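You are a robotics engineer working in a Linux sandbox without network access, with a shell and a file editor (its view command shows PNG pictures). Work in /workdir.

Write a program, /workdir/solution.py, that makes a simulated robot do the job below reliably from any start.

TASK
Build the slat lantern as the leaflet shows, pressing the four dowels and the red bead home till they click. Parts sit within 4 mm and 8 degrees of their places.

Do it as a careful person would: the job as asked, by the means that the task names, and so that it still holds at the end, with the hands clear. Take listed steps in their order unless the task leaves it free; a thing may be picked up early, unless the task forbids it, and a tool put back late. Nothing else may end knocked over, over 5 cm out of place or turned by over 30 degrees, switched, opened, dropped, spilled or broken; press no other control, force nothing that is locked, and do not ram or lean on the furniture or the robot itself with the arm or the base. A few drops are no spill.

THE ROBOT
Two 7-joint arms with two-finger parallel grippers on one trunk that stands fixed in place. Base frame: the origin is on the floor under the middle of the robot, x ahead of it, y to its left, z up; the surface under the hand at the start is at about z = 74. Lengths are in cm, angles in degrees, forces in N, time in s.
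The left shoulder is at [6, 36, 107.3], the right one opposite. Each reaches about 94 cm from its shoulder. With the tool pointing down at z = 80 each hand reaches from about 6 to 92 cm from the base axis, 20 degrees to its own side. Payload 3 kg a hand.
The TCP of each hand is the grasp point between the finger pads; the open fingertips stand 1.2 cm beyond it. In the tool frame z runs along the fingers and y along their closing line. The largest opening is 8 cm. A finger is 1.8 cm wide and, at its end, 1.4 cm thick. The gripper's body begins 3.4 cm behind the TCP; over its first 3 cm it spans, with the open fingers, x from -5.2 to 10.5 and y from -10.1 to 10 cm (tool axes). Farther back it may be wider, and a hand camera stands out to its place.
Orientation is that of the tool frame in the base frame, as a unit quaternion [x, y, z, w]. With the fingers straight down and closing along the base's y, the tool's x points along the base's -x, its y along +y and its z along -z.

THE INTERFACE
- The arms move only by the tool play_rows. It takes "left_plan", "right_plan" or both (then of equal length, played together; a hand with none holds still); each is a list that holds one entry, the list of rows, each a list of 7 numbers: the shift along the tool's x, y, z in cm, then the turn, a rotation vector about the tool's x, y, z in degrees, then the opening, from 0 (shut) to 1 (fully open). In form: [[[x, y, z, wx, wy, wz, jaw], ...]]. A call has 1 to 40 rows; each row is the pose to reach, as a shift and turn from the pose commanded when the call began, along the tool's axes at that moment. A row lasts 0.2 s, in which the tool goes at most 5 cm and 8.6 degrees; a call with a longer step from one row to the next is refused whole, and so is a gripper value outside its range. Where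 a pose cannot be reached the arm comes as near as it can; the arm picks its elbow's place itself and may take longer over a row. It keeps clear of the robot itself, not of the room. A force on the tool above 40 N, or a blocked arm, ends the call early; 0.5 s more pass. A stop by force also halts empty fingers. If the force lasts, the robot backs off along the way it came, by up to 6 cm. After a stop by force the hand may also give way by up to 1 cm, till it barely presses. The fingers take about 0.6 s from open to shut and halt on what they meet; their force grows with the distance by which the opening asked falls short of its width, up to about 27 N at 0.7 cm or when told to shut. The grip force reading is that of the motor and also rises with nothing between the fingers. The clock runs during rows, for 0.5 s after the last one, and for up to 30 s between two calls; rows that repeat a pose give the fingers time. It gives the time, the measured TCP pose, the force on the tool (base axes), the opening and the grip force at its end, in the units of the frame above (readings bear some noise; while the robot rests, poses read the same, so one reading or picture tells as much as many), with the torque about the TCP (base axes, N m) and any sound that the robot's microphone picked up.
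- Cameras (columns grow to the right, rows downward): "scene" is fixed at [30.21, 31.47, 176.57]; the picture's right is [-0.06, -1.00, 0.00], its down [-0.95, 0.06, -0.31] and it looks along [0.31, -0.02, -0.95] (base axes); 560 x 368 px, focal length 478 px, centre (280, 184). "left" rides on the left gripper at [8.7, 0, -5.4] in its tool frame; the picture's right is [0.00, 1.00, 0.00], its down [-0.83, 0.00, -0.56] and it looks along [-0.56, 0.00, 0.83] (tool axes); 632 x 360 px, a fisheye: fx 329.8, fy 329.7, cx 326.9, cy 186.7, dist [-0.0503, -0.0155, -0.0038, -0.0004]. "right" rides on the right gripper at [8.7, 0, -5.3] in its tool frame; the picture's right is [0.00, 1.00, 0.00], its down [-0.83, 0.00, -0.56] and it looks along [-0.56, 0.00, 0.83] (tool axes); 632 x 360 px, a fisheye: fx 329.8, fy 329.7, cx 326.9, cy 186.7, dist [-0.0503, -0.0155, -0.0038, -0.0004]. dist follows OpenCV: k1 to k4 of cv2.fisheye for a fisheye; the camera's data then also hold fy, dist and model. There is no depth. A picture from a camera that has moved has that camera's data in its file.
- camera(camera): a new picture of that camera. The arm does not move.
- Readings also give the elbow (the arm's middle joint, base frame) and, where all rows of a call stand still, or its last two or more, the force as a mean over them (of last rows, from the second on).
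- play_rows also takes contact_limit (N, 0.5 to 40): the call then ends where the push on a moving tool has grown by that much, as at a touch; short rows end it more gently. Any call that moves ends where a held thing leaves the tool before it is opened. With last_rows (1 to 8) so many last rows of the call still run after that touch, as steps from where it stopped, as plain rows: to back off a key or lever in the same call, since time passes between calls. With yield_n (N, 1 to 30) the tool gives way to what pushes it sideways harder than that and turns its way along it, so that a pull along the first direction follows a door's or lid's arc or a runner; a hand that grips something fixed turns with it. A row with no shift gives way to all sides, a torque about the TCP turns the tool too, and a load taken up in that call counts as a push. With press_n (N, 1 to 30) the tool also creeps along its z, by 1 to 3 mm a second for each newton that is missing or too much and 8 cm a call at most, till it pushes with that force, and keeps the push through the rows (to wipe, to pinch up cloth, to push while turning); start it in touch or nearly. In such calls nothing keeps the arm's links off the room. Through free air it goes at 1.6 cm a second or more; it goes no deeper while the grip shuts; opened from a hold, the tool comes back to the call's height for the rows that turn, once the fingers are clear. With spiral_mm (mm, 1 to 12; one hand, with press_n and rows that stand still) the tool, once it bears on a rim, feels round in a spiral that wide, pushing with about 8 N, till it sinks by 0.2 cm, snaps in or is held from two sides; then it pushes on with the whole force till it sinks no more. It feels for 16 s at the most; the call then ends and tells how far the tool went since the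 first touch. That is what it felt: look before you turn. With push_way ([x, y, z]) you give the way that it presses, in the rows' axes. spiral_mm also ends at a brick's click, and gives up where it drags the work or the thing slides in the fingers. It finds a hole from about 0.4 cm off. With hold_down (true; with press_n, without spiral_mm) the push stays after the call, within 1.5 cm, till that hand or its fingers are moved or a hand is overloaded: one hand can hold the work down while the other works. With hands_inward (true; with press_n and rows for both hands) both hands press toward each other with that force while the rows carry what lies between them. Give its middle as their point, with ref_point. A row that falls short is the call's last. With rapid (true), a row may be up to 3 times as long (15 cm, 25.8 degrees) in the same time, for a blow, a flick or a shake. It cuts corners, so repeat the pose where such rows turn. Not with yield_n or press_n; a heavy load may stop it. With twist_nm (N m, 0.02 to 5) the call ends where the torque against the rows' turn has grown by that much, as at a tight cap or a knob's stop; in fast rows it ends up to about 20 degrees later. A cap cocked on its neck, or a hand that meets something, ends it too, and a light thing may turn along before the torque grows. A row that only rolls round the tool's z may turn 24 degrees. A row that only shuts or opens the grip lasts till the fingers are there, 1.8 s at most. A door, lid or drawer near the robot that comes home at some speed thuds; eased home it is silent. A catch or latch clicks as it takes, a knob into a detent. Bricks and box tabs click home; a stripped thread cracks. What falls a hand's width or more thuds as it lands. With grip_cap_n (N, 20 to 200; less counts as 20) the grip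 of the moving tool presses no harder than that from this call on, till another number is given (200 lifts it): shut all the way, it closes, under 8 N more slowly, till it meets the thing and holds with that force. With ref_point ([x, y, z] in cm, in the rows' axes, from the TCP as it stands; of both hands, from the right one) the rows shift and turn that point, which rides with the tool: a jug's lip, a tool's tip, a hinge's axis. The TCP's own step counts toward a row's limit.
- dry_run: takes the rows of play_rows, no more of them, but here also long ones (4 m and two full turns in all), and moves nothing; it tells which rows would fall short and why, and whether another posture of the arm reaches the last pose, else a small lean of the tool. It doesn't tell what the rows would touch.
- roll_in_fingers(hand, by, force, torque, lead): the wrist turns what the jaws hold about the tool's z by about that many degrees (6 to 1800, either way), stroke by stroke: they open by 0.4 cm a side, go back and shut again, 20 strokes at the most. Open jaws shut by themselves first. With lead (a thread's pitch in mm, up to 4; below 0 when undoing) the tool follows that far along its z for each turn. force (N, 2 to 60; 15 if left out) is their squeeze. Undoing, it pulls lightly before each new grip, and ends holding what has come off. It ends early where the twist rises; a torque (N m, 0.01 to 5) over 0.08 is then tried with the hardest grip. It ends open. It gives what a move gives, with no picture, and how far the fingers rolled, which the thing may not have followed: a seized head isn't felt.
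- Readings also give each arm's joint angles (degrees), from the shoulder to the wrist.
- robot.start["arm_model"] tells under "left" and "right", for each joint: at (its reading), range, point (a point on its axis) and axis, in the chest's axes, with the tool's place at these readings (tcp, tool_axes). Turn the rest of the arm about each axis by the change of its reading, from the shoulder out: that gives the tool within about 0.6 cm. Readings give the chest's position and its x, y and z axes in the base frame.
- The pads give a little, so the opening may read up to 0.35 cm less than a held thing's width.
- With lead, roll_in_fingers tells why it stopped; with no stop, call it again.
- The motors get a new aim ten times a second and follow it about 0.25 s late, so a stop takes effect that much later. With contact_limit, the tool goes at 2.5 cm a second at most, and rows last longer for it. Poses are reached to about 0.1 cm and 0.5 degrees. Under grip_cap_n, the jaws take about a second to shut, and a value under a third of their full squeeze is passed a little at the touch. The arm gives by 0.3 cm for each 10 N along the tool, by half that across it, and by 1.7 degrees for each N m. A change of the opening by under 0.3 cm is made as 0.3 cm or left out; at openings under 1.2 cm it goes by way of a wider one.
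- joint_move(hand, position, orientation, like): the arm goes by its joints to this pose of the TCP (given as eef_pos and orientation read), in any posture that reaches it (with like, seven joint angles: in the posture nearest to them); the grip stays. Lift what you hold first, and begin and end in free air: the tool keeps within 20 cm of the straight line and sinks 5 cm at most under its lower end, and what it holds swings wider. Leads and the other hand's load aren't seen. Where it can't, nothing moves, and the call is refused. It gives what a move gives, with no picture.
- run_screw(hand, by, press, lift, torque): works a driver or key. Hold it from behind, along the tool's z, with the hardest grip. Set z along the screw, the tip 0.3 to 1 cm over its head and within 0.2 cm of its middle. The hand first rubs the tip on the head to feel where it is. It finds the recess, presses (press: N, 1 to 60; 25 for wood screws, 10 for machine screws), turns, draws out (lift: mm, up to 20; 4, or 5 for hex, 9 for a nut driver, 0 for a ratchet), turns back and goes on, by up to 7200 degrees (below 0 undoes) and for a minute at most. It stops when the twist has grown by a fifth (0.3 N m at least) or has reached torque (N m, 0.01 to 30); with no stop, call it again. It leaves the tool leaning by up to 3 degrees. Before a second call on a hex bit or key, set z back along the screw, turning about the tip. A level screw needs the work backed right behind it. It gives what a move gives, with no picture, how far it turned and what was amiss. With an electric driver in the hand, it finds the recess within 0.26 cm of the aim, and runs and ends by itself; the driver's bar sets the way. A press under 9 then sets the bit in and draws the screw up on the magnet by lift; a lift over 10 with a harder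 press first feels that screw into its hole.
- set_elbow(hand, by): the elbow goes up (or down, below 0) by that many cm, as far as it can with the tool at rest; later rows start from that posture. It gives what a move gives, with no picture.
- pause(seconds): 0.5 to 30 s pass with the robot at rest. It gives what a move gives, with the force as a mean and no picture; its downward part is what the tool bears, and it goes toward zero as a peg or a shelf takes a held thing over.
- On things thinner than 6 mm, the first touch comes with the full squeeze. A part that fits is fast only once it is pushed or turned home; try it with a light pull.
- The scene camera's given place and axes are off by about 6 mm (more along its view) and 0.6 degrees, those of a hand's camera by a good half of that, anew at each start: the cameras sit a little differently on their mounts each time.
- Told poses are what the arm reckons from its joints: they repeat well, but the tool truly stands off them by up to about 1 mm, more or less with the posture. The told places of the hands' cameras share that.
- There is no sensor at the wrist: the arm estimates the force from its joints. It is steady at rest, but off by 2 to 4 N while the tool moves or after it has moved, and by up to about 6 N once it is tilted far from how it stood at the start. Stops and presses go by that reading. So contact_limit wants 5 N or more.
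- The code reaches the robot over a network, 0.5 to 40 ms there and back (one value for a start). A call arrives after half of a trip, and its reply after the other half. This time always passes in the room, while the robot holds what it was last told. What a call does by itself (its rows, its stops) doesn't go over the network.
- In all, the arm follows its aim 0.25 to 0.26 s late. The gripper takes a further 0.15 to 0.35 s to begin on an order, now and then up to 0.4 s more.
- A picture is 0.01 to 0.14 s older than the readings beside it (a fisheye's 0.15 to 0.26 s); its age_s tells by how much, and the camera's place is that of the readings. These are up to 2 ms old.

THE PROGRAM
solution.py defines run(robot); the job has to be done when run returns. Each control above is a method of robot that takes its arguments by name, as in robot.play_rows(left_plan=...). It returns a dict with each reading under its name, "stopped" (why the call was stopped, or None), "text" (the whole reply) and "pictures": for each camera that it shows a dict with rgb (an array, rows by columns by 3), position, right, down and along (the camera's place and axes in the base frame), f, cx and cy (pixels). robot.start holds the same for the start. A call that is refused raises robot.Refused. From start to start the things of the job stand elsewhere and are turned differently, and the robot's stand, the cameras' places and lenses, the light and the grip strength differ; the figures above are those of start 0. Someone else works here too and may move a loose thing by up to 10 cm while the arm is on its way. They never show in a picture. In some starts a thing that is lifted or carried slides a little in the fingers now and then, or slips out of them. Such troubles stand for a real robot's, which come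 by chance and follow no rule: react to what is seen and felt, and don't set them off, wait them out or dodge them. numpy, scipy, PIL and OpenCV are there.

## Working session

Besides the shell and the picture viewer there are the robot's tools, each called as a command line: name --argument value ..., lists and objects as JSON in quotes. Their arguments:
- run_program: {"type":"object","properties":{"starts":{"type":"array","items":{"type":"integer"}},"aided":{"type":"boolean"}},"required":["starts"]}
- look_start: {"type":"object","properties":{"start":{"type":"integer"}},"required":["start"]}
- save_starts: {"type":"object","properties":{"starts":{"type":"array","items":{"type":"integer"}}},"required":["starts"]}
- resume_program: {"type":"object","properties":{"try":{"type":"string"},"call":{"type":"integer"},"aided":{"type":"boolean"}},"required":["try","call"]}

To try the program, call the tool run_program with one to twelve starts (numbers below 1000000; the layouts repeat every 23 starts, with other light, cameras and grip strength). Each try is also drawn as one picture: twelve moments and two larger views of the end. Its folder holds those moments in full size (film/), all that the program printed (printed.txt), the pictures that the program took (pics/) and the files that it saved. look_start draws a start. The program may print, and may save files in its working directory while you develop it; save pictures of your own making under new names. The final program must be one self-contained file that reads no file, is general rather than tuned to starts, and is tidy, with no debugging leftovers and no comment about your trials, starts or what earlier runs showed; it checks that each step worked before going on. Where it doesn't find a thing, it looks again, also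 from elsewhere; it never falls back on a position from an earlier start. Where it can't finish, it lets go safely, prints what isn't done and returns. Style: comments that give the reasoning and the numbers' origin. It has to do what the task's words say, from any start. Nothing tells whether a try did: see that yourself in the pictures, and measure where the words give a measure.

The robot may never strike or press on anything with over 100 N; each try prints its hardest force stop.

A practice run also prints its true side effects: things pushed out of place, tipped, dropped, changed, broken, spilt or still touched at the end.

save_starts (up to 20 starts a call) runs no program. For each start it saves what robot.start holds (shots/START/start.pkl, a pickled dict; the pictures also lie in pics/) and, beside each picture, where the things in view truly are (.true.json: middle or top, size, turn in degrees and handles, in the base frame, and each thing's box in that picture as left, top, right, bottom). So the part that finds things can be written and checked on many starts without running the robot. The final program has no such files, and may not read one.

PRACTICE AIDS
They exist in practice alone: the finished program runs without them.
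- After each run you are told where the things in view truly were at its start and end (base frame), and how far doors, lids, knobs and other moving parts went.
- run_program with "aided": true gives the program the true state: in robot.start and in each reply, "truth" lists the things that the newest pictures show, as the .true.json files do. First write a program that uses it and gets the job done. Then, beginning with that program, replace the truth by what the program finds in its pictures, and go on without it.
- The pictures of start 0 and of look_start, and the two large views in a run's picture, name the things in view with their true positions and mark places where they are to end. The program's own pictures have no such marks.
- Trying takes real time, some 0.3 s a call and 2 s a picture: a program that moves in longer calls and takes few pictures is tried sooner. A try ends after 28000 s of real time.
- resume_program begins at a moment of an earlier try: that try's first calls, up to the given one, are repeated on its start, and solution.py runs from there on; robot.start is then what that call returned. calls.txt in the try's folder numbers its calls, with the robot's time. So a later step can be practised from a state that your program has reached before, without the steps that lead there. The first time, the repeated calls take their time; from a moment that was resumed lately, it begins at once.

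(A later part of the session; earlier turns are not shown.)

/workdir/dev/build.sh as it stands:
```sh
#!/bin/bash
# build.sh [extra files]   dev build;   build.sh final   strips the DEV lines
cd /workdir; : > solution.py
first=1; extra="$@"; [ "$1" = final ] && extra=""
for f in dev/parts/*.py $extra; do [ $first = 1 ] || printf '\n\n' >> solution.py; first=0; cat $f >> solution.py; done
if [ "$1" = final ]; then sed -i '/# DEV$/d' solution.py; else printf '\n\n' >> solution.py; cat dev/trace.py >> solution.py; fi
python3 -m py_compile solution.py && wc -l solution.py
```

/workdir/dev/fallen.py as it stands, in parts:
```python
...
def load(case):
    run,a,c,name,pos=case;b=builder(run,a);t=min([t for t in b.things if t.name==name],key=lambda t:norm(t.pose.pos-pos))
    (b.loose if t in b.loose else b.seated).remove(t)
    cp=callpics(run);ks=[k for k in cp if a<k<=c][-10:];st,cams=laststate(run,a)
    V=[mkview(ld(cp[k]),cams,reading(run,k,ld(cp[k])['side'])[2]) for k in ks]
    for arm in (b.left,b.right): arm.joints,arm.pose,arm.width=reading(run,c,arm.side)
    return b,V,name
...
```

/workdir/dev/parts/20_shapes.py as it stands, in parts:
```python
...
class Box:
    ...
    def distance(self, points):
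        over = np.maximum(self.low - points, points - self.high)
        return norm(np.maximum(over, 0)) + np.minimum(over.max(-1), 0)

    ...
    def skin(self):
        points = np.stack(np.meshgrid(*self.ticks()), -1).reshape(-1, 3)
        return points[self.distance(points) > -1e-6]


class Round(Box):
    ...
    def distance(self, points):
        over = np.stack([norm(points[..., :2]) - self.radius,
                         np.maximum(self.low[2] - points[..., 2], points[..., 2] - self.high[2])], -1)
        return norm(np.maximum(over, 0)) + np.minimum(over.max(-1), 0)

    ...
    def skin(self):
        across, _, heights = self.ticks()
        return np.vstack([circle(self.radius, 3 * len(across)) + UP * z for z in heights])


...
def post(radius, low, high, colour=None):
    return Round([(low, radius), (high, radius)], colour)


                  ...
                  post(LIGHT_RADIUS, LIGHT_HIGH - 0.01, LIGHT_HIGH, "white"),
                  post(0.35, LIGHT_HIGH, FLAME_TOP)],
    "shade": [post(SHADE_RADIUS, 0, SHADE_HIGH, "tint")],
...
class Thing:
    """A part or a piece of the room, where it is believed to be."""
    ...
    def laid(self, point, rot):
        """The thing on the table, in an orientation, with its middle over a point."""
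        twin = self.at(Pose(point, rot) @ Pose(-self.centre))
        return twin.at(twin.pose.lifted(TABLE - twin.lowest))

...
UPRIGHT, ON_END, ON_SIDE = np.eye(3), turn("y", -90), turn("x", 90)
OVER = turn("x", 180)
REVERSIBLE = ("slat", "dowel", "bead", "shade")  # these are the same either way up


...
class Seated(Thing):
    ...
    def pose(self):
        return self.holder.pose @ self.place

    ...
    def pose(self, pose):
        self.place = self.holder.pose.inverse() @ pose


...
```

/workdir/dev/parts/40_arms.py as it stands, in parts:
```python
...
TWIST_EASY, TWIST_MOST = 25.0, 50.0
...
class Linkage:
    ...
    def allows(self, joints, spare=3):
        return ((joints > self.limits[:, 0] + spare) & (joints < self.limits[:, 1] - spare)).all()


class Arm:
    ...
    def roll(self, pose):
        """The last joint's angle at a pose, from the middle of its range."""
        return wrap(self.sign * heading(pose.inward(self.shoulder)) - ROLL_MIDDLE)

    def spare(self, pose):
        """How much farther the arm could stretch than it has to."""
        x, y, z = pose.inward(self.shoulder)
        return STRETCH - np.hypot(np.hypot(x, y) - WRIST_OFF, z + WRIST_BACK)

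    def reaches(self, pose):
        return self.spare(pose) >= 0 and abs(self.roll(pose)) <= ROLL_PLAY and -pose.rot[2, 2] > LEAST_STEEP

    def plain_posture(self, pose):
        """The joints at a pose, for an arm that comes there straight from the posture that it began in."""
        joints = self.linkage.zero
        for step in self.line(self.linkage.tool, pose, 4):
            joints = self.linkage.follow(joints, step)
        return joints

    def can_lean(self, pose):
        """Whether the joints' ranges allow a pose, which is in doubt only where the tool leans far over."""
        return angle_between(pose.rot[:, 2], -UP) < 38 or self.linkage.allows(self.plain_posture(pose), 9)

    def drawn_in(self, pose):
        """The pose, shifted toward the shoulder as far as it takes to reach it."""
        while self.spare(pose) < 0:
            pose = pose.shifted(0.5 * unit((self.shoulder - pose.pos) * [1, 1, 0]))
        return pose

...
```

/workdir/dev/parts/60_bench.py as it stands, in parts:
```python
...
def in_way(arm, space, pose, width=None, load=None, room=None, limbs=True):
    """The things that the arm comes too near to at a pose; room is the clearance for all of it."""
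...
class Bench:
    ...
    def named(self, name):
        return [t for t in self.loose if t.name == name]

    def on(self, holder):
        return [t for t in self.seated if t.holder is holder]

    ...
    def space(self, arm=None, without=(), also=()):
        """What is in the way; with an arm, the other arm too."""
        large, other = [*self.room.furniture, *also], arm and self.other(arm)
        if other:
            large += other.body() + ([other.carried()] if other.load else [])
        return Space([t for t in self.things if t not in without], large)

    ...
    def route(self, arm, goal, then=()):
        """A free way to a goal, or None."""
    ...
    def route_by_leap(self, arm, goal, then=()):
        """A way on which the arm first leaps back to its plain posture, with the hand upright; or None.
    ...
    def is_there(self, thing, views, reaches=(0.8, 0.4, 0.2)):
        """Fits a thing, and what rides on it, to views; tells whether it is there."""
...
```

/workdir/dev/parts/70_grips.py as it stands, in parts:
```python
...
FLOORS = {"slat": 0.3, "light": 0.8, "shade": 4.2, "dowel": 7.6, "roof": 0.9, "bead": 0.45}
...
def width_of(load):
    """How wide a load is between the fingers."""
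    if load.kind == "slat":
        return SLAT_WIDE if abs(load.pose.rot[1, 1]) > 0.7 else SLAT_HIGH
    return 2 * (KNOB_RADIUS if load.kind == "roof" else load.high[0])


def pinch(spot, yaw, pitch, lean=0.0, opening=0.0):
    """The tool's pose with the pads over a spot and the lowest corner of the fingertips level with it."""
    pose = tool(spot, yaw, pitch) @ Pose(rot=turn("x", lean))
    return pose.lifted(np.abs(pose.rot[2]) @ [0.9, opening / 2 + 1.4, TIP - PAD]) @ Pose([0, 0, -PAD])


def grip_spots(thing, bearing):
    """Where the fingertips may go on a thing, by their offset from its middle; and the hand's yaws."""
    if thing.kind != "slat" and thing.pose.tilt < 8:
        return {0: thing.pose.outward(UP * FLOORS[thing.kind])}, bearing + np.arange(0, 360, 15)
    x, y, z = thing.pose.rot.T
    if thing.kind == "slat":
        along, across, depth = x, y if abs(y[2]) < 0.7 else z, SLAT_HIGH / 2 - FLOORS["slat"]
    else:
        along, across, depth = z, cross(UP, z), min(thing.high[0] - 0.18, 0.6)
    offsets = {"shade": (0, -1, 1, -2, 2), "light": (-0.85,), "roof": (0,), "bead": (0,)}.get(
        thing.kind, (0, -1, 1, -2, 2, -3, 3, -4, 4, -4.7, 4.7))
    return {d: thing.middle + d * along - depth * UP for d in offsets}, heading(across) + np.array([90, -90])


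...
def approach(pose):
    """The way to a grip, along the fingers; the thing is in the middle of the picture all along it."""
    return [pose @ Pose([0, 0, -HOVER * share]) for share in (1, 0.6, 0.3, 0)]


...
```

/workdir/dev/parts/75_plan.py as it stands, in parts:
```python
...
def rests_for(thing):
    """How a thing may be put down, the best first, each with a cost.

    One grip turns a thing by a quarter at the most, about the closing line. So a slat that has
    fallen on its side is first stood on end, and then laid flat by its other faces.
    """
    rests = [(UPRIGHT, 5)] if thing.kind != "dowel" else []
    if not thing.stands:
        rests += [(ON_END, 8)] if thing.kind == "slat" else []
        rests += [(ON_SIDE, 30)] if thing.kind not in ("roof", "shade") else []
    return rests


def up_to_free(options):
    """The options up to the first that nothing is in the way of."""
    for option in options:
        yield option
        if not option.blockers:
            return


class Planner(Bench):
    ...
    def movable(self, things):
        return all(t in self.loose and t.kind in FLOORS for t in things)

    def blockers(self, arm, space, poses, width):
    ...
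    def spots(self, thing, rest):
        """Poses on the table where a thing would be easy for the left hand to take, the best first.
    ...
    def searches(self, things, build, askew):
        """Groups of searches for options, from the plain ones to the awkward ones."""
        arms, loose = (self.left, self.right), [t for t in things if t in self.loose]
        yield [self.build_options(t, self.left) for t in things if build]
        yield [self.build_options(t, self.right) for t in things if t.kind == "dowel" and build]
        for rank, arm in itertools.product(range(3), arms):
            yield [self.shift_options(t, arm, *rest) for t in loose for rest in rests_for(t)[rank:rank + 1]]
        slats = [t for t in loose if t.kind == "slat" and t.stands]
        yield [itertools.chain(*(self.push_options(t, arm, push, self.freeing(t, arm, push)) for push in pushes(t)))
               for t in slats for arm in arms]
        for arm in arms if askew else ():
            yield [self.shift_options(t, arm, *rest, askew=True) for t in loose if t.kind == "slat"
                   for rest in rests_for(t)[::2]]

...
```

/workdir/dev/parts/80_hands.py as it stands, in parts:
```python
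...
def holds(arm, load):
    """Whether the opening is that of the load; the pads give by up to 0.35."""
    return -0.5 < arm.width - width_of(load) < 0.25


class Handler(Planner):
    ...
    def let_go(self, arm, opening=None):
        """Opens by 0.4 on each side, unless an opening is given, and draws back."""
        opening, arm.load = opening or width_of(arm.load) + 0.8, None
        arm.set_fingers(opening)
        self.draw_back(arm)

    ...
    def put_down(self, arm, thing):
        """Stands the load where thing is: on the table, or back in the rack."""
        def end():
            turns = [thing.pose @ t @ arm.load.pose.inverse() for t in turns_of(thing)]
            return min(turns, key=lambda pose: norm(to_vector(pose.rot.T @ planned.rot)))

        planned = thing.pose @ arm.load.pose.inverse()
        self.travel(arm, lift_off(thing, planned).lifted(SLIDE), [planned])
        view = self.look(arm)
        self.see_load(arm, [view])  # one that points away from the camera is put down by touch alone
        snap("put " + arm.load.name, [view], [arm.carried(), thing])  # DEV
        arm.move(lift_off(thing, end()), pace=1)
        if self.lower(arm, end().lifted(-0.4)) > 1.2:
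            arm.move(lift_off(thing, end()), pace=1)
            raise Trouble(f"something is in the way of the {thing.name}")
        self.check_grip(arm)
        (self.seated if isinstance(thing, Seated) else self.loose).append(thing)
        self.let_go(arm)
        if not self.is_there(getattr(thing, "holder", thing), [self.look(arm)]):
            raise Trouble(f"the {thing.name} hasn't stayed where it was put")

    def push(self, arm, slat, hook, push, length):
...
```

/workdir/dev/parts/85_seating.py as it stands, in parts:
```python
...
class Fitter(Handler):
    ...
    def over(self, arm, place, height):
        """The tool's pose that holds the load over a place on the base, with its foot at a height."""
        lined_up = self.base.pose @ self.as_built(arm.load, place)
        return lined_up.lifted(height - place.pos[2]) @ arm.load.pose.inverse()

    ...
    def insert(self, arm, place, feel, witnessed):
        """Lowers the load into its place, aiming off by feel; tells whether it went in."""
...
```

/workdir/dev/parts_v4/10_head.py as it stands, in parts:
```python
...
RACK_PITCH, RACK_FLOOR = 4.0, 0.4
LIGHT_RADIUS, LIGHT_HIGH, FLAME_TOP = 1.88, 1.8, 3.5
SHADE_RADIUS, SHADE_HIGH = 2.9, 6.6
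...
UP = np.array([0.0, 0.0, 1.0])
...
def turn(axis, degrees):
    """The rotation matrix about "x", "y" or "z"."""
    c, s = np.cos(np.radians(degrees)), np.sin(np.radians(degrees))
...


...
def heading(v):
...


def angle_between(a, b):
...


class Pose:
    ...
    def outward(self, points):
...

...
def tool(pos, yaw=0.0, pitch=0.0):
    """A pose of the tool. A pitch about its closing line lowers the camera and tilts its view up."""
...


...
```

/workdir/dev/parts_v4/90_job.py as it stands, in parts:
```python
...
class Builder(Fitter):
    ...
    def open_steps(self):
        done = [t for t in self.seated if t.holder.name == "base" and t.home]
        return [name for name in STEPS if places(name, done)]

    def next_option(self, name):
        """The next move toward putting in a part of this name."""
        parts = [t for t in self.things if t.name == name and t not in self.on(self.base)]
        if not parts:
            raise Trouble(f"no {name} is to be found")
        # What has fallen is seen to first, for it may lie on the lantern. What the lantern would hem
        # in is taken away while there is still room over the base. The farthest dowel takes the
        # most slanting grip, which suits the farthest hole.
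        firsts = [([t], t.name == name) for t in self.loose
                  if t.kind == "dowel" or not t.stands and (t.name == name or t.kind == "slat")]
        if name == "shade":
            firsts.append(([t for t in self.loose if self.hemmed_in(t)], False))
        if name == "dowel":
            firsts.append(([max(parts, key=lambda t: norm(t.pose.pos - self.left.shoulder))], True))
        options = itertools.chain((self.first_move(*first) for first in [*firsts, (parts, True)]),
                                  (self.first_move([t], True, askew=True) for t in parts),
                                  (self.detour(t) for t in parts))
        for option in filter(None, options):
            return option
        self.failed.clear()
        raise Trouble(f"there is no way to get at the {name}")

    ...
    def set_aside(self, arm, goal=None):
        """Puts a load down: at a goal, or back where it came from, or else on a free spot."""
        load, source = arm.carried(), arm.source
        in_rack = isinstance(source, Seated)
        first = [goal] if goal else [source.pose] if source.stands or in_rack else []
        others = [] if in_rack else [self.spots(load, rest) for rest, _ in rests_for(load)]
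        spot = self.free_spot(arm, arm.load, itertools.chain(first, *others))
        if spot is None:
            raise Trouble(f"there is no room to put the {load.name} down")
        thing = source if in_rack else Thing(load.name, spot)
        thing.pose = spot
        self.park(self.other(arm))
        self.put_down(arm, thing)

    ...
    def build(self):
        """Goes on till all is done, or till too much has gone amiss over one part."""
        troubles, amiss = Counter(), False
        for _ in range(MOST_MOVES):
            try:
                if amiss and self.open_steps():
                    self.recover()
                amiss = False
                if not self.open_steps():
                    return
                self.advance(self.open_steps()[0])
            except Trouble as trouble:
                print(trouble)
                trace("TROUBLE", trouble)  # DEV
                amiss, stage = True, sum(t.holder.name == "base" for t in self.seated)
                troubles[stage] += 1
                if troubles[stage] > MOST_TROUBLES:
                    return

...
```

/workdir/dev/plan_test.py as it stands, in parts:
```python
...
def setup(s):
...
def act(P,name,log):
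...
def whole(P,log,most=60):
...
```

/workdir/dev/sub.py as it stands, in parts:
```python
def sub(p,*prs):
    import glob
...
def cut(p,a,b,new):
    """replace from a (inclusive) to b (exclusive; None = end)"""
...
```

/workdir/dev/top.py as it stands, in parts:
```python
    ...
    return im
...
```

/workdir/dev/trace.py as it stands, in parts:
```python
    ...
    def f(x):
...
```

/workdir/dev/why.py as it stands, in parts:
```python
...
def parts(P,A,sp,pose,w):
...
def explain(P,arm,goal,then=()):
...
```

```bash
cd /workdir && cat /tmp/d6.py /tmp/d7.py; cat dev/plan_test.py; cat dev/fallen.py; cat dev/plan_all.sh; cat dev/sub.py
```

```text
import sys; sys.path.insert(0,'/workdir/dev')
from fallen import *
import plan_test as pt
for run,i in (('024_start79',0),('024_start77',-1)):
    b,V,name=load(cases([run])[i]);t0=time.time();f=find_anyhow(name,V,b.room,b.things);print(name,f.middle,f.pose.tilt,f.rests,time.time()-t0);b.loose.append(f)
    log=[]
    for k in range(4):
        t0=time.time();done=pt.act(b,name,log);print(log[-1],f.middle,round(f.pose.tilt),round(time.time()-t0))
        if done: break
import sys; sys.path.insert(0,'/workdir/dev')
from fallen import *
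import plan_test as pt, why
b,V,name=load(cases(['024_start77'])[-1]);f=find_anyhow(name,V,b.room,b.things);b.loose.append(f)
og=pt.go
def go(P,arm,goal,then=()):
    if not P.route(arm,goal,then): why.explain(P,arm,goal,then);print(arm.plain_posture(goal).round(),arm.plain_posture(then[0]).round());sys.exit()
    return og(P,arm,goal,then)
pt.go=go;log=[];pt.act(b,name,log)
import sys,time; sys.path.insert(0,'/workdir/dev')
from lib import *
class R: pass
LEAF={3:(84,19.2),14:(84,17.3)}
def walk(arm,way,pace=2.5):
    n=0
    for st in way:
        if isinstance(st,Pose):
            for p in arm.line(arm.pose,st,pace)+[st]: arm.joints=arm.linkage.follow(arm.joints,p)
            arm.pose=st
        else: arm.pose,arm.joints=st;n+=1
    return n
def setup(s):
    r=R();r.start=pickle.load(open(f'/workdir/shots/{s}/start.pkl','rb'))
    P=Builder(r);o=offset(s);f=LEAF.get(s,(83.4,16))
    P.room=Room(standing(51.95,51.75+o),standing(f[0],f[1]+o))
    P.loose=[t for t in truethings(s) if t.name!='dowel'];rack=Thing('rack',standing(79.5,-6.5+o,90));P.loose.append(rack)
    P.seated=[Seated('dowel',rack,Pose([k*4,0,.4])) for k in(-1.5,-.5,.5,1.5)]
    for c in SURV:
        if c%23==s: P.loose+=[Thing(n,Pose(p,r)) for n,p,r in pickle.load(open(f'/workdir/dev/cal/cal{c}.pkl','rb'))[1] if n=='bead']
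    if not P.named('bead'): P.loose.append(Thing('bead',next(P.spots(Thing('bead',standing(0,0)),UPRIGHT))))
    walk(P.right,[P.right.rest]);walk(P.left,[tool([56,22,105],0,8)])
    for arm in (P.left,P.right):
        for x,y,z,yaw,pitch in LOOKOUTS[arm.side]:
            if go(P,arm,arm.drawn_in(P.room.corner@tool([x,y,z],yaw,pitch)))=='!': print('no lookout',arm.side,x,y)
        go(P,arm,arm.rest)
    return P
def go(P,arm,goal,then=()):
    w=P.route(arm,goal,then);L=''
    if not w: w=P.route_by_leap(arm,goal,then);L='LEAP'
    if not w: walk(arm,[goal]);return '!'
    top=max(p.pos[2] for p in w if isinstance(p,Pose))-max(arm.pose.pos[2],goal.pos[2])
    n=walk(arm,w);TW.append(abs(arm.joints[2]));J6.append(arm.joints[5])
    return L+'~'*n+(f'^{top:.0f}' if arm.load and top>2.6 else '')
TW=[];J6=[]
def act(P,name,log):
    try: o=P.next_option(name)
    except Trouble: log.append(f'NONE({name}@{[tuple(t.pose.pos[:2].round(1).tolist()) for t in P.named(name)]})');raise
    t=o.thing;A=o.arm;tag=f'{t.name[0]+t.name.split()[-1][0]}{"R" if A is P.right else ""}'+(f'p{o.grip.pitch}' if o.grip.pitch else '')+(f'o{o.grip.offset}' if o.grip.offset else '')
    B=P.other(A)
    if not B.pose.close_to(B.rest): tag+=go(P,B,B.rest).replace('!','!park')
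    A.width=o.grip.opening
    tag+=go(P,A,A.drawn_in(approach(o.grip.pose)[0]),[o.grip.pose]).replace('!','!route');walk(A,[o.grip.pose])
    if o.action=='push':
        pu,L=o.goal;w=t.pose.rot@pu.way;e=o.grip.pose.shifted(w*(L+.3));walk(A,[e,approach(e)[0]])
        t.pose=pushed(t,pu,L).pose;log.append(f'PUSH{(w*L)[:2].round().astype(int)}{"@%.1f"%pu.spot[0] if pu.spot[0] else ""}:{tag}');return False
    load=held(t,o.grip.pose);A.width=width_of(load)
    (P.loose if t in P.loose else P.seated).remove(t)
    walk(A,[lift_off(t,o.grip.pose)]);A.load=load
    try:
        if o.action=='shift':
            p=o.goal;e=p@load.pose.inverse()
            tag+=go(P,A,e.lifted(1+SLIDE),[e]).replace('!','!carry');walk(A,[e,approach(e)[0]])
            t.pose=p;P.loose.append(t);log.append('SHIFT'+('' if t.stands else 'end' if t.pose.rot[2,0]**2>.9 else 'side')+':'+tag);return False
        pl=o.goal;e=P.base.pose@pl@load.pose.inverse()
        tag+=go(P,A,e.lifted(entry(t.name)[0]+AIM-pl.pos[2])).replace('!','!carry');e=e.lifted(entry(t.name)[1]-pl.pos[2]);walk(A,[e,A.drawn_in(approach(e)[0])])
        P.seated.append(Seated(t.name,P.base,pl));log.append(tag if tag[2:] else '.');return True
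    finally: A.load=None
def whole(P,log,most=60):
    skip=set()
    for k in range(most):
        names=[n for n in P.open_steps() if n not in skip]
        if not names: return
        try: act(P,names[0],log)
        except Trouble:
            if names[0] not in('tea light','green slat'): return
            skip.add(names[0]);P.loose=[t for t in P.loose if t.name!=names[0]]
    log.append('LOOP')
if __name__=='__main__':
  for s in [int(a) for a in sys.argv[1:]]:
    t0=time.time();P=setup(s);log=[];whole(P,log)
    print(s,f'{time.time()-t0:.0f}s tw{max(TW):.0f} j6>{min(J6):.0f}',' '.join(log),flush=True)
import sys,re,time; sys.path.insert(0,'/workdir/dev')
import lib
from lib import *
def cases(runs):
    """(run, drop call, end call, name, where) for each injected or real drop"""
    out=[]
    for run in runs:
        L=open(f'/workdir/runs/{run}/trace.txt').read().splitlines();last=None;src=None
        for l in L:
            c=int(l[1:l.index(']')])
            m=re.search(r'===== .* : \w+ (.*) (left|right) \[(.*?)\]',l)
            if m: src=(m.group(1),np.array(m.group(3).split(),float));last=c
            m=re.search(r'\] missing (.*?) (\(|None)',l)
            if m and src and m.group(1)==src[0] and last is not None: out.append((run,last,c,*src));last=None
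    return out
def load(case):
    run,a,c,name,pos=case;b=builder(run,a);t=min([t for t in b.things if t.name==name],key=lambda t:norm(t.pose.pos-pos))
    (b.loose if t in b.loose else b.seated).remove(t)
    cp=callpics(run);ks=[k for k in cp if a<k<=c][-10:];st,cams=laststate(run,a)
    V=[mkview(ld(cp[k]),cams,reading(run,k,ld(cp[k])['side'])[2]) for k in ks]
    for arm in (b.left,b.right): arm.joints,arm.pose,arm.width=reading(run,c,arm.side)
    return b,V,name
RUNS=[os.path.basename(r) for r in sorted(glob.glob('/workdir/runs/023_*'))]
if __name__=='__main__':
    C=cases(RUNS if not sys.argv[1:] or not sys.argv[1].startswith('0') or len(sys.argv[1])<3 else [os.path.basename(r) for r in sorted(glob.glob('/workdir/runs/'+sys.argv.pop(1)+'*'))]);ims=[]
    for i,c in enumerate(C):
        if sys.argv[1:] and str(i) not in sys.argv[1:]: continue
        b,V,name=load(c);t0=time.time();S=[]
        lib.trace=lambda *a:S.append(a)
        f=find_anyhow(name,V,b.room,b.things)
        print(i,c[0],c[2],name,f'{time.time()-t0:.0f}s',f and (f.middle.round(1),round(f.pose.tilt),bool(f.rests)),[(float(s),*m.round(1).tolist(),t) for s,m,t,r in S[-1][2]][:4],[(a[1].round(1).tolist(),round(float(a[2]),2)) for a in S[:-1]],flush=True)
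        if f:
            for v in best_views(f,V,b.things,2): ims.append(crop(v,draw(v,[f],1,others=b.things),f.middle,1,110))
    if ims: sheet(ims,6)
#!/bin/bash
cd /workdir; L="${@:-$(seq 0 22)}"
echo $L | tr ' ' '\n' | OMP_NUM_THREADS=1 xargs -P2 -I{} sh -c 'timeout 900 python3 dev/plan_test.py {} 2>&1 | tail -3 | grep . || echo {} TIMEOUT' | sort -n | sed 's/ddp12 ddp20 ddp28 ddp36/D4/'
def sub(p,*prs):
    import glob
    p=glob.glob('/workdir/dev/parts/'+p+'*')[0];s=open(p).read()
    for a,b in zip(prs[::2],prs[1::2]):
        assert s.count(a)==1,(p,a,s.count(a));s=s.replace(a,b)
    open(p,'w').write(s)
def cut(p,a,b,new):
    """replace from a (inclusive) to b (exclusive; None = end)"""
    import glob
    p=glob.glob('/workdir/dev/parts/'+p+'*')[0];s=open(p).read()
    assert s.count(a)==1,(p,a,s.count(a));i=s.index(a);j=len(s) if b is None else s.index(b,i+1)
    open(p,'w').write(s[:i]+new+s[j:])
```

```bash
cd /workdir && cat > /tmp/d8.py <<'E'
import sys; sys.path.insert(0,'/workdir/dev')
from fallen import *
import plan_test as pt
P=pt.setup(1);A=P.left
np.set_printoptions(linewidth=200,suppress=True)
for x,y in ((56,8),(62,12),(70,12),(62,30),(76,20),(62,-10)):
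  for yaw in (0,45,90,135,180,225,270,315):
    p=tool([x,y,76],yaw,46)
    if A.reaches(p): print(x,y,yaw,A.plain_posture(p).round(),A.can_lean(p))
E
python3 /tmp/d8.py
```

```text
56 8 0 [  25.   35.    6.  123. -129.   31.  153.] False
56 8 45 [ 10.  45.  31. 114. -88.  65. 148.] False
56 8 135 [  17.   63.   23.   71.  -27.   97. -180.] True
56 8 180 [   7.   60.   22.   77.   -1.   87. -154.] True
56 8 225 [   3.   47.   17.  102.   32.   60. -141.] True
56 8 270 [  11.   38.   12.  119.   82.   36. -146.] True
56 8 315 [  38.   36.   -8.  122.  149.   26. -158.] True
62 12 0 [  15.   39.    8.  116. -134.   27.  149.] False
62 12 45 [ 11.  45.  23. 110. -88.  58. 143.] False
62 12 180 [   6.   69.   21.   58.   -4.   98. -157.] True
62 12 225 [  -1.   54.   17.   89.   26.   68. -139.] True
62 12 270 [   3.   42.   13.  111.   70.   38. -139.] True
62 12 315 [  23.   39.    0.  114.  137.   23. -155.] True
70 12 0 [  28.   48.  -10.   97. -129.   12.  150.] False
70 12 45 [ 17.  51.  14.  95. -81.  53. 133.] False
70 12 225 [  -0.   70.   19.   59.   19.   81. -132.] True
70 12 270 [  -1.   52.   17.   95.   55.   40. -126.] True
70 12 315 [   6.   49.   17.   97.  121.   11. -150.] True
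62 30 0 [ 23.  48. -15. 136.   1. -48.  17.] False
62 30 45 [  -6.   37.   19.  123. -105.   47.  147.] False
62 30 180 [  -5.   60.   14.   74.   -7.   93. -170.] True
62 30 225 [ -11.   51.    9.   91.   23.   76. -151.] True
62 30 270 [  -7.   40.    3.  114.   62.   52. -146.] True
62 30 315 [   8.   35.   -5.  124.  117.   35. -151.] True
76 20 0 [ 45.  65. -40. 104. -23. -25.  62.] False
76 20 45 [ 15.  53.   5.  90. -79.  44. 126.] False
76 20 270 [  -7.   59.   15.   81.   46.   50. -122.] True
76 20 315 [ -10.   56.   29.   93.   89.    7. -132.] True
62 -10 0 [  27.   53.   17.   93. -103.   38.  124.] False
62 -10 45 [ 35.  65.  22.  71. -72.  73. 131.] False
62 -10 225 [  14.   71.   25.   62.   21.   67. -120.] True
62 -10 270 [  14.   57.   27.   93.   57.   21. -117.] True
62 -10 315 [ 13.  65.  39. 100.  31. -29. -62.] False
```

```bash
cd /workdir && cat > /tmp/e.py <<'E'
import sys; sys.path.insert(0,'/workdir/dev')
from sub import *
cut('40','    def can_lean(self','    def drawn_in','''    def can_lean(self, pose):
        """Whether the joints allow a pose, with the wrist not flipped over. That is in doubt only
        where the tool leans far."""
        if angle_between(pose.rot[:, 2], -UP) < 38:
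            return True
        joints = self.plain_posture(pose)
        return self.linkage.allows(joints, 9) and abs(joints[2]) < TWIST_MOST and abs(joints[4]) < 100

''')
E
python3 /tmp/e.py && dev/build.sh && time python3 /tmp/d6.py
```

```text
2602 solution.py
tea light [74.472  3.223 75.25 ] 135.11589620485807 False 6.290913105010986
SHIFT:ss [74.472  3.223 75.25 ] 135 8
SHIFTend:tlp-12o-0.85LEAP~~^6 [54.9  29.4  75.88] 90 13
SHIFTside:tlo-0.85~^4 [ 71.4  -17.1   75.88] 90 6
SHIFTend:tlRo-0.85~ [ 71.4  -11.1   75.88] 90 3
shade [60.446 17.609 76.9  ] 90.00000011129555 True 3.9044973850250244
SHIFT:ssRp-44o2 [61.  11.2 77.3] 0 12
ssLEAP~ [61.  11.2 77.3] 0 1
real	0m53.708s
user	0m54.115s
sys	0m0.403s
```

```bash
cd /workdir && cat > /tmp/e.py <<'E'
import sys; sys.path.insert(0,'/workdir/dev')
from sub import *
sub('20','''OVER = turn("x", 180)
''','''OVER = turn("x", 180)
TIPPED = turn("x", 22)  # let go like this, bead and tea light fall onto their feet; they topple from 37 on
''')
sub('75','''    fallen on its side is first stood on end, and then laid flat by its other faces.
    """''','''    fallen on its side is first stood on end, and then laid flat by its other faces. With a thing
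    as low as the bead, the table leaves the hand no room for a full quarter.
    """''','''        rests += [(ON_END, 8)] if thing.kind == "slat" else []
''','''        rests += {"slat": [(ON_END, 8)], "light": [(TIPPED, 8)], "bead": [(TIPPED, 8)]}.get(thing.kind, [])
''')
sub('80','''        self.let_go(arm)
        if not self.is_there(getattr''','''        self.let_go(arm)
        if 5 < thing.pose.tilt < 30:
            thing.pose = thing.laid(thing.middle, UPRIGHT).pose
        if not self.is_there(getattr''')
s=open('/workdir/dev/plan_test.py').read()
s=s.replace("t.pose=p;P.loose.append(t);log","t.pose=p;t.pose=t.laid(t.middle,UPRIGHT).pose if 5<p.tilt<30 else p;P.loose.append(t);log")
open('/workdir/dev/plan_test.py','w').write(s)
E
python3 /tmp/e.py && dev/build.sh && cat > /tmp/d9.py <<'E'
import sys; sys.path.insert(0,'/workdir/dev')
from fallen import *
import plan_test as pt
for name,xy,yaw in (('tea light',(62,0),30),('tea light',(70,30),200),('bead',(62,0),100),('bead',(76,40),0),('bead',(60,-15),250)):
    b=pt.setup(1);f=b.named(name)[0];f.pose=f.laid(np.array([*xy,74.]),turn('z',yaw)@ON_SIDE).pose
    b.loose=[t for t in b.loose if t is f or t.kind in('base','rack') or t.distance(f.skin()).min()>0.1]
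    log=[]
    for k in range(4):
        t0=time.time();done=pt.act(b,name,log);print(log[-1],f.middle,round(f.pose.tilt),round(time.time()-t0))
        if done: break
E
time python3 /tmp/d9.py & time python3 /tmp/d6.py; wait
```

```text
2606 solution.py
SHIFT:ss [62.    0.   75.88] 90 14
SHIFT:tlRp-44o-0.85 [59.45  6.75 75.75] 0 4
tlLEAP~ [59.45  6.75 75.75] 0 1
SHIFT:os [70.   30.   75.88] 90 6
SHIFT:tlp20o-0.85~~^3 [54.95 42.75 75.75] 0 4
. [54.95 42.75 75.75] 0 0
SHIFT:bbp20^3 [54.95 23.25 75.05] 0 8
. [54.95 23.25 75.05] 0 0
SHIFTend:bb [54.95 23.25 75.  ] 90 3
SHIFT:bbp20~ [68.45 42.75 75.05] 0 7
. [68.45 42.75 75.05] 0 0
SHIFT:bbp20 [54.95 23.25 75.05] 0 7
. [54.95 23.25 75.05] 0 0
tea light [74.472  3.223 75.25 ] 135.11589620485807 False 6.261499643325806
SHIFT:ss [74.472  3.223 75.25 ] 135 11
SHIFTend:tlp-12o-0.85LEAP~~^6 [54.9  29.4  75.88] 90 16
SHIFT:tlp-44o-0.85~^3 [ 71.4  -11.1   75.75] 0 9
tlp12 [ 71.4  -11.1   75.75] 0 0
shade [60.446 17.609 76.9  ] 90.00000011129555 True 7.01560378074646
SHIFT:ssRp-44o2 [61.  11.2 77.3] 0 12
ssLEAP~ [61.  11.2 77.3] 0 1
real	0m58.486s
user	0m58.005s
sys	0m0.056s

real	1m2.641s
user	2m0.047s
sys	0m0.414s
```

```bash
cd /workdir && cat dev/why.py && python3 dev/top.py 0 && cat > /tmp/d10.py <<'E'
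import sys; sys.path.insert(0,'/workdir/dev')
from fallen import *
import plan_test as pt
P=pt.setup(0)
for t in P.things: print(t.name,t.pose.pos.round(1),round(t.pose.yaw))
print(P.room.foot.pos,P.room.corner.pos)
E
python3 /tmp/d10.py
```

```text
import sys; sys.path.insert(0,'/workdir/dev')
from plan_test import *
def parts(P,A,sp,pose,w):
    out=[]
    for n,b,r in [('fing',A.finger_pair(pose,w),FINGER_ROOM)]+[(k,Thing('h',pose,[s]),BODY_ROOM) for k,s in zip('body box cam stalk link knob'.split(),HAND.solids)]+[(l.name,l,BODY_ROOM) for l in A.limbs(pose)]:
        for t in sp.touched(b,r):
            d=min(t.distance(b.skin()).min(),b.distance(t.skin()).min());out.append(f'{n}/{t.name}:{d:.1f}')
    return out
def hard(s,name,xy):
    P=setup(s);t=min(P.named(name),key=lambda t:norm(t.pose.pos[:2]-xy));P.loose=[x for x in P.loose if x is t or x.kind!='slat'];return P,t
def explain(P,arm,goal,then=()):
    sp=P.space(arm)
    print('ROUTE',arm.side,'from',arm.pose.pos,to_vector(arm.pose.rot@DOWN),'to',goal.pos,to_vector(goal.rot@DOWN),'joints',arm.joints.round(),'spare %.1f %.1f roll %.0f %.0f steep %.0f'%(arm.spare(arm.pose),arm.spare(goal),arm.roll(arm.pose),arm.roll(goal),angle_between(goal.rot[:,2],-UP)))
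    for nm,p in(('start',arm.pose),('goal',goal)):
        print(' ',nm,[t.name for t in in_way(arm,sp,p,load=arm.load,room=.1,limbs=False)],[t.name for t in in_way(arm,sp,p,load=arm.load,room=.35,limbs=False)],parts(P,arm,sp,p,arm.width))
    W=[];we=Postures.with_elbow
    def w2(*a): W.append(a);return we(*a)
    Postures.with_elbow=w2;r=P.route(arm,goal,then);Postures.with_elbow=we;print('  elbow tries',len(W),'ok' if r else 'NONE')
    for a in W[:1]+W[-1:]:
        poses=[arm.pose,*a[1],*then];j=arm.joints;k=0
        for u,v in zip(poses,poses[1:]):
            for p in arm.line(u,v,2.5):
                j=arm.linkage.follow(j,p);T=[(l.name,t.name) for l in arm.limbs(arm.linkage.chain(j)[0],j) for t in sp.touched(l,BODY_ROOM)]
                if (T or not arm.linkage.allows(j) or abs(j[2])>TWIST_MOST) and k<1: print('   bad',p.pos,j.round(),T);k+=1
        print('   end',j.round(),T,arm.linkage.allows(j))
    return r
base [73.5 26.  74. ] -90
tea light [88.  -1.6 74. ] -119
shade [63.9 11.6 74. ] -73
red slat [60.8 49.5 74. ] 13
red slat [76.1 58.6 74. ] 0
orange slat [74.1 37.6 74. ] -176
orange slat [74.2 42.  74. ] 4
yellow slat [62.1 58.1 74. ] 9
yellow slat [73.7 47.7 74. ] 0
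green slat [55.4 30.2 74. ] -97
green slat [85.3 51.8 74. ] -8
blue slat [61.8 39.6 74. ] 79
blue slat [55.1 13.7 74. ] 97
roof [66.9 -2.6 74. ] -39
rack [79.5  3.5 74. ] 90
bead [61.  21.2 74. ] 0
dowel [79.5 -2.5 74.4] 90
dowel [79.5  1.5 74.4] 90
dowel [79.5  5.5 74.4] 90
dowel [79.5  9.5 74.4] 90
[83.4 26.  74. ] [51.95 61.75 74.  ]
```

View /workdir/start0/pics/000_scene.png

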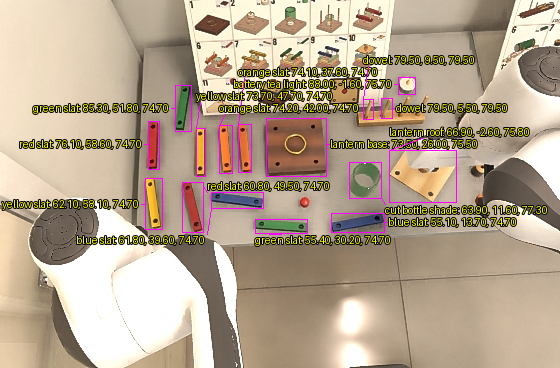

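```bash
cd /workdir && cat > /tmp/d10.py <<'E'
import sys; sys.path.insert(0,'/workdir/dev')
from fallen import *
import plan_test as pt, why
P=pt.setup(0);t=P.named('tea light')[0];A=P.right
sp=P.space(without=[t]);b=heading(t.pose.pos-A.shoulder);res=[]
for dy,pitch,off,floor in itertools.product(range(-20,41,5),(-50,-47,-44,-40,-36,36,40,44),(0,.4,.7),(0.4,0.8)):
    yaw=b+dy+(180 if pitch<0 else 0)
    spot=t.pose.pos+UP*floor-off*turn('z',b+dy)[:,0]
    p=pinch(spot,yaw,pitch,0,4.6)
    s=A.spare(p)
    if s>-0.65:
        B=set()
        for q in approach(p): B|={x.split(':')[0] if 'dowel' not in x else 'dowel' for x in why.parts(P,A,sp,q,4.6)}
        n=len(set().union(*[in_way(A,sp,q,4.6) for q in approach(p)])&set(P.seated))
        res.append((dy,pitch,off,floor,round(s,2),round(A.roll(p)),n,sorted(B-{'dowel'})))
for r in res:
    if not r[-1] or r[2]==.7 and r[3]==.8 and r[0]%10==0: print(*r)
E
python3 /tmp/d10.py
```

```text
-20 -50 0.7 0.8 0.17 -89 3 ['body/other kit', 'box/rack', 'wrist/roof', 'wrist/table']
-20 -47 0.7 0.8 0.06 -93 3 ['box/rack', 'wrist/roof']
-20 -44 0.7 0.8 -0.1 -96 3 ['box/rack', 'wrist/roof']
-20 -40 0.7 0.8 -0.4 -100 3 ['body/leaflet', 'box/rack']
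-20 40 0.7 0.8 -0.4 80 3 ['body/leaflet', 'cam/rack', 'cam/roof', 'cam/table']
-20 44 0.7 0.8 -0.1 84 3 ['cam/rack', 'cam/roof', 'cam/table', 'wrist/roof']
-10 -50 0.7 0.8 0.28 -109 3 ['body/rack', 'box/rack', 'wrist/other kit', 'wrist/roof', 'wrist/table']
-10 -47 0.7 0.8 0.25 -112 3 ['box/rack', 'wrist/roof']
-10 -44 0.7 0.8 0.15 -114 3 ['box/rack']
-10 -40 0.7 0.8 -0.09 -117 3 ['box/rack']
-10 -36 0.7 0.8 -0.47 -118 3 ['box/rack']
-10 36 0.7 0.8 -0.47 62 3 ['cam/rack', 'cam/table']
-10 40 0.7 0.8 -0.09 63 3 ['cam/rack', 'cam/roof', 'cam/table']
-10 44 0.7 0.8 0.15 66 3 ['cam/rack', 'cam/roof', 'cam/table', 'stalk/rack']
0 -50 0.7 0.8 0.27 -135 3 ['body/rack', 'box/rack', 'wrist/other kit', 'wrist/roof']
0 -47 0.7 0.8 0.28 -135 3 ['box/rack', 'wrist/other kit']
0 -44 0.7 0.8 0.22 -135 3 ['box/rack']
0 -40 0.7 0.8 -0.0 -135 3 ['box/rack']
0 -36 0.7 0.8 -0.37 -135 3 ['box/rack']
0 36 0.7 0.8 -0.37 45 3 ['cam/rack', 'cam/table']
0 40 0.7 0.8 -0.0 45 3 ['cam/rack', 'cam/table']
0 44 0.7 0.8 0.22 45 3 ['cam/rack', 'cam/table']
10 -50 0.7 0.8 0.28 -161 3 ['body/rack', 'box/rack', 'wrist/other kit']
10 -47 0.7 0.8 0.25 -158 3 ['box/rack', 'wrist/other kit']
10 -44 0.7 0.8 0.15 -156 3 ['box/rack', 'wrist/other kit']
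10 -40 0.7 0.8 -0.09 -153 3 ['box/rack']
10 -36 0.7 0.8 -0.47 -152 3 ['box/rack']
10 36 0.7 0.8 -0.47 28 3 ['cam/other kit', 'cam/table']
10 40 0.7 0.8 -0.09 27 3 ['cam/other kit', 'cam/table']
10 44 0.7 0.8 0.15 24 3 ['cam/other kit', 'cam/table', 'wrist/other kit']
15 -40 0.4 0.8 -0.49 -162 3 []
15 -40 0.7 0.4 -0.33 -162 3 []
15 -40 0.7 0.8 -0.21 -162 3 []
15 -36 0.7 0.8 -0.61 -160 3 []
20 -50 0.7 0.8 0.17 179 2 ['body/rack', 'wrist/other kit']
20 -47 0.7 0.8 0.06 -177 2 ['wrist/other kit']
20 -44 0.7 0.8 -0.1 -174 3 ['wrist/other kit']
20 -40 0.7 0.4 -0.51 -170 3 []
20 -40 0.7 0.8 -0.4 -170 3 []
20 40 0.7 0.8 -0.4 10 3 ['cam/other kit', 'cam/table']
20 44 0.7 0.8 -0.1 6 2 ['cam/other kit', 'cam/table', 'wrist/other kit']
30 -50 0.7 0.8 -0.3 164 2 ['body/rack', 'box/other kit', 'wrist/other kit']
30 -47 0.7 0.8 -0.46 168 2 ['wrist/other kit']
```

```bash
cd /workdir && cp -r dev/parts dev/parts_v5 && cat > /tmp/e.py <<'E'
import sys; sys.path.insert(0,'/workdir/dev')
from sub import *
sub('10','LIGHT_RADIUS, LIGHT_HIGH, FLAME_TOP = 1.88, 1.8, 3.5','LIGHT_RADIUS, LIGHT_HIGH, FLAME_RADIUS, FLAME_TOP = 1.88, 1.8, 0.35, 3.5')
sub('20','post(0.35, LIGHT_HIGH, FLAME_TOP)','post(FLAME_RADIUS, LIGHT_HIGH, FLAME_TOP)')
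sub('70','''        return {0: thing.pose.outward(UP * FLOORS[thing.kind])}, bearing + np.arange(0, 360, 15)
''','''        spots = {0: thing.pose.outward(UP * FLOORS[thing.kind])}
        if thing.kind == "light":  # by its plastic flame it can be fetched from 0.8 farther away
            spots[4] = thing.pose.outward(UP * (LIGHT_HIGH + 0.3)) - 0.25 * turn("z", bearing)[:, 0]
        return spots, bearing + np.arange(0, 360, 15)
''')
sub('80','''    return -0.5 < arm.width - width_of(load) < 0.25
''','''    widths = [width_of(load), 2 * FLAME_RADIUS] if load.kind == "light" else [width_of(load)]
    return any(-0.5 < arm.width - width < 0.25 for width in widths)
''')
sub('75','''    rests = [(UPRIGHT, 5)] if thing.kind != "dowel" else []
    if not thing.stands:
''','''    upright = thing.stands or isinstance(thing, Seated)
    rests = [(UPRIGHT, 5)] if upright or thing.kind != "dowel" else []
    if not upright:
''','''        return all(t in self.loose and t.kind in FLOORS for t in things)
''','''        return all(t in self.things and t.kind in FLOORS and not is_built_in(t) for t in things)
''','''[t for t in things if t in self.loose]
''','''[t for t in things if self.movable([t])]
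''','''def up_to_free(''','''def is_built_in(thing):
    return isinstance(thing, Seated) and thing.holder.kind == "base"


def up_to_free(''')
sub('90','''        done = [t for t in self.seated if t.holder.name == "base" and t.home]''','''        done = [t for t in self.seated if is_built_in(t) and t.home]''',
'''t.name == name and t not in self.on(self.base)]''','''t.name == name and not is_built_in(t)]''',
'''                  if t.kind == "dowel" or not t.stands and (t.name == name or t.kind == "slat")]''',
'''                  if not t.stands and (t.name == name or t.kind in ("dowel", "slat"))]''',
'''sum(t.holder.name == "base" for t in self.seated)''','''sum(map(is_built_in, self.seated))''',
'''        in_rack = isinstance(source, Seated)
        first = [goal] if goal else [source.pose] if source.stands or in_rack else []
''','''        in_rack = isinstance(source, Seated) and not goal
        first = [goal] if goal else [source.pose] if source.stands or in_rack else []
''')
s=open('/workdir/dev/plan_test.py').read()
s=s.replace("t.pose=p;t.pose=t.laid","t=Thing(t.name,p) if isinstance(t,Seated) else t;t.pose=p;t.pose=t.laid").replace("+':'+tag);return False\n        pl","+':'+tag+str(t.pose.pos[:2].round().astype(int)));return False\n        pl")
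open('/workdir/dev/plan_test.py','w').write(s)
E
python3 /tmp/e.py && dev/build.sh && time python3 dev/plan_test.py 0
```

```text
2615 solution.py
0 63s tw38 j6>3 SHIFT:ddp4[62 26] SHIFT:ddp12[61 17] SHIFT:ddp12[64 18] SHIFT:tlRp-44o4^3[59  5] tl^4 SHIFT:os~^6[55 -1] SHIFT:os[73 44] . . . . . . SHIFT:gsp20^11[64 15] PUSH[ 0 -6]:rsp24o180~ . os~ . . PUSH[ 1 -4]:ysp16o180~ . . . bs~ . . .
real	1m3.106s
user	1m3.221s
sys	0m0.040s
```

```bash
cd /workdir && time dev/plan_all.sh $(seq 1 22) 2>&1 | sed 's/\[[-0-9 ]*\]//g' | cut -c1-260
```

```text
1 54s tw24 j6>2 . SHIFT:os SHIFT:bso-3^6 . ddp36 ddp28^7 ddp20 ddp12 . PUSH:gso180 SHIFT:gs~ PUSH:rsp24o180~ rs~ . . . PUSH:ysp8o180 ys~ . . . . . .
2 42s tw31 j6>0 tlp4 SHIFT:oso1 SHIFT:bso2~^6 . ddp36 ddp28^7 ddp20 ddp12 . rs~ . oso-1 . PUSH:ysp16o180~ ys~ gsp4~ gsp-20o-1 . . . .
3 37s tw33 j6>1 . SHIFT:bso-3^6 ss~ ddp36 ddp28^7 ddp20 ddp12 . . . . PUSH:ysp16o180~ ys~ PUSH@-4.5:yso150 ysp12o-2~ . gs~ bs~ . . .
4 45s tw41 j6>-1 tlp-4 SHIFT:os^6 SHIFT:bso1^6 . ddp36 ddp28^7 ddp20 ddp12 . SHIFT:gso-3^5 PUSH:rsp16o180 rs~ . . . PUSH:ysp16o180 ys~ . . . . SHIFT:rrRp-44~ rr~ .
5 65s tw37 j6>1 tlp20^4 . ddp36 ddp28~^7 ddp20 ddp12 . SHIFT:gs~^11 PUSH:rsp16o180 rs~ . SHIFT:gs^11 PUSH@5.6:ysp16o180 oso2 . PUSH:yso180 ys~ . . . bsp-36o-2 . .
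6 41s tw32 j6>-0 SHIFT:tlRp4^4 tl~ SHIFT:bso1 SHIFT:ssRp36^10 . ddp36 ddp28^7 ddp20 ddp12 . SHIFT:gs PUSH:rso180 . . osp12o-2 . PUSH:ysp16o180 ys~ . . . . . .
7 38s tw33 j6>1 . SHIFT:bsp-4o-2^7 . ddp36 ddp28^7 ddp20 ddp12 rsp20o2~ SHIFT:gs PUSH:rsp8o180~ rs~ . osp-4 . . . . . . . .
8 40s tw25 j6>-0 . SHIFT:bs^6 . ddp36 ddp28^7 ddp20 ddp12 rs~ SHIFT:gs PUSH:rsp8o180 rs~ . . . PUSH:ysp24o180~ ys~ . . . bsp-4 . .
9 40s tw33 j6>3 . SHIFT:os^6 SHIFT:bsp-12o-4~^4 . ddp36 ddp28^7 ddp20 ddp12 . PUSH:rsp16o180~ rs~ . . . ys~ . SHIFT:gsp4o4.7~^11 . . . . .
10 33s tw31 j6>-11 tlp12 . ddp36 ddp28^7 ddp20 ddp12 rs~ . . oso2 . PUSH:ysp24o180 ys~ . SHIFT:gsp-12~ . . bsp28o-2~ . .
11 45s tw32 j6>1 . SHIFT:os^6 SHIFT:bso-2^6 . ddp36 ddp28^7 ddp20 ddp12 rs~ SHIFT:gs PUSH:rsp8o180 rsp4~ . . . PUSH:ysp24o180 ys~ . . . . . .
12 37s tw35 j6>2 . SHIFT:bsp4o-2^6 ss~ ddp36 ddp28^7 ddp20 ddp12 . SHIFT:gs PUSH:rsp24o195~ rso-2~ . . . PUSH:ysp16o180 ys~ . . . . rrp4 .
13 39s tw34 j6>-3 . SHIFT:bs^4 SHIFT:os . ddp36 ddp28 ddp20 ddp12 rs~ PUSH:rsp16o180 rs~ . . . PUSH:ysp24o180~ ys~ . SHIFT:gs~~^11 . . . . .
14 27s tw30 j6>0 . SHIFT:bsp-4 . ddp36 ddp28^7 ddp20 ddp12 . . . . . PUSH:ysp16o180 ys~ . PUSH@-4.5:gsp8o75 gs~ . . . .
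15 35s tw33 j6>3 . . ddp36 ddp28^7 ddp20 ddp12 . SHIFT:gs~ PUSH:rsp16o180 rs~ . . . PUSH:ysp16o180 ys~ . . . . . .
16 37s tw35 j6>0 . SHIFT:bs SHIFT:os SHIFT:os . ddp36 ddp28^7 ddp20 ddp12 rs~ PUSH:rsp8o180 rs~ . . . PUSH:ysp16o180 ys~ . gsp28o1~ bs~ . . .
17 34s tw28 j6>1 . . ddp36 ddp28^7 ddp20 ddp12 . SHIFT:gs~ PUSH:rsp16o180 rso-1~ . oso1 . PUSH:ysp16o180 ys~ . . . bso2 rrp4 .
18 60s tw27 j6>1 . SHIFT:bs^6 . ddp36 ddp28^7 ddp20 ddp12 rs~ SHIFT:ys SHIFT:os SHIFT:gs PUSH:rsp32o180~ rs~ . . . PUSH:ysp24o180 ys~~ . . . . . .
19 46s tw30 j6>1 SHIFT:tlRp4^6 . SHIFT:os^6 SHIFT:bso2^4 . ddp36 ddp28^7 ddp20 ddp12 . SHIFT:gs PUSH:rso180 . . . . PUSH:ysp24o180 ys~ . . . bsp-12 . .
20 49s tw27 j6>11 . SHIFT:bs SHIFT:osp-4 . ddp28 ddp20^7 ddp12 ddp4 . SHIFT:gs PUSH:rso180 . . . ys~ PUSH:ysp24o180 ys~ . . . . . .
21 79s tw36 j6>-0 . SHIFT:bs^6 . ddp36 ddp28^7 ddp20 ddp12 . PUSH@-4.5:rsp24o180 SHIFT:gsp12o-3~^11 PUSH:rsp8o165~ rsp-44o-1!route . . . PUSH:ysp16o180~ ys~ . . . . SHIFT:rrRp-36^7 . .
22 42s tw31 j6>-16 tlp12 SHIFT:bs . ddp12 ddp12^7 ddp4 . . . . SHIFT:osp20o4.7 os~ . SHIFT:gs PUSH:ysp32o180~ ysp-4o-1~ . . . bs~ . .
real	8m6.679s
user	16m5.752s
sys	0m0.792s
```

```bash
cd /workdir && cat > /tmp/d11.py <<'E'
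import sys; sys.path.insert(0,'/workdir/dev')
from fallen import *
import plan_test as pt, why
P=pt.setup(21);og=pt.go
def go(P,arm,goal,then=()):
    if not P.route(arm,goal,then) and not P.route_by_leap(arm,goal,then):
        why.explain(P,arm,goal,then);print(arm.plain_posture(goal).round(),arm.plain_posture(then[0]).round())
        for t in P.loose: print(t.name,t.pose.pos.round(1),round(t.pose.yaw))
        pickle.dump([(t.name,t.pose.pos,t.pose.rot) for t in P.loose],open('/tmp/l21.pkl','wb'))
        print(log);sys.exit()
    return og(P,arm,goal,then)
pt.go=go;log=[];pt.whole(P,log)
E
python3 /tmp/d11.py; python3 dev/top.py 21
```

```text
ROUTE left from [82.894 45.584 82.55 ] [ 6.465 -6.176 92.451] to [79.006 43.117 80.464] [  61.211    9.484 -151.503] joints [  6.  61. -18.  62.   9.  59.  84.] spare 2.3 15.3 roll 133 -110 steep 44
  start [] [] []
  goal [] [] []
  elbow tries 13 NONE
   bad [63.95 33.75 82.55] [ 53.  46. -61. 122. -85. -21.   7.] []
   end [ 22.  86. -66.  62. -80. -31. -37.] [('wrist', 'wall'), ('forearm', 'door frame'), ('forearm', 'door handle'), ('forearm', 'wall')] False
   bad [74.675 39.17  89.55 ] [  18.   36.  -30.  102. -110.   -6.  -51.] [('wrist', 'door frame')]
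   end [  4.  65. -24.  73. -89.  -8. -68.] [('wrist', 'wall'), ('forearm', 'door frame'), ('forearm', 'door handle'), ('forearm', 'wall')] True
[ 25.  61. -46.  97. -56. -22. -88.] [ 11.  67. -32.  82. -54. -13. -96.]
base [73.  15.8 74. ] -86
red slat [84.6 44.9 74. ] 18
orange slat [58.  23.3 74. ] 21
orange slat [75.9 32.4 74. ] 3
yellow slat [67.3 47.7 74. ] -9
yellow slat [74.9 36.9 74. ] -4
green slat [62. 38. 74.] -2
blue slat [60.7 32.5 74. ] -3
roof [ 88.8 -13.6  74. ] 94
rack [79.5 -6.5 74. ] 90
bead [61.   9.8 74. ] 0
blue slat [59.4 -8.2 74. ] 0
green slat [62.4  5.2 74. ] 0
['.', 'SHIFT:bs^6[59 -8]', '.', 'ddp36', 'ddp28^7', 'ddp20', 'ddp12', '.', 'PUSH[ 0 -3]@-4.5:rsp24o180', 'SHIFT:gsp12o-3~^11[62  5]', 'PUSH[ 1 -2]:rsp8o165~']
```

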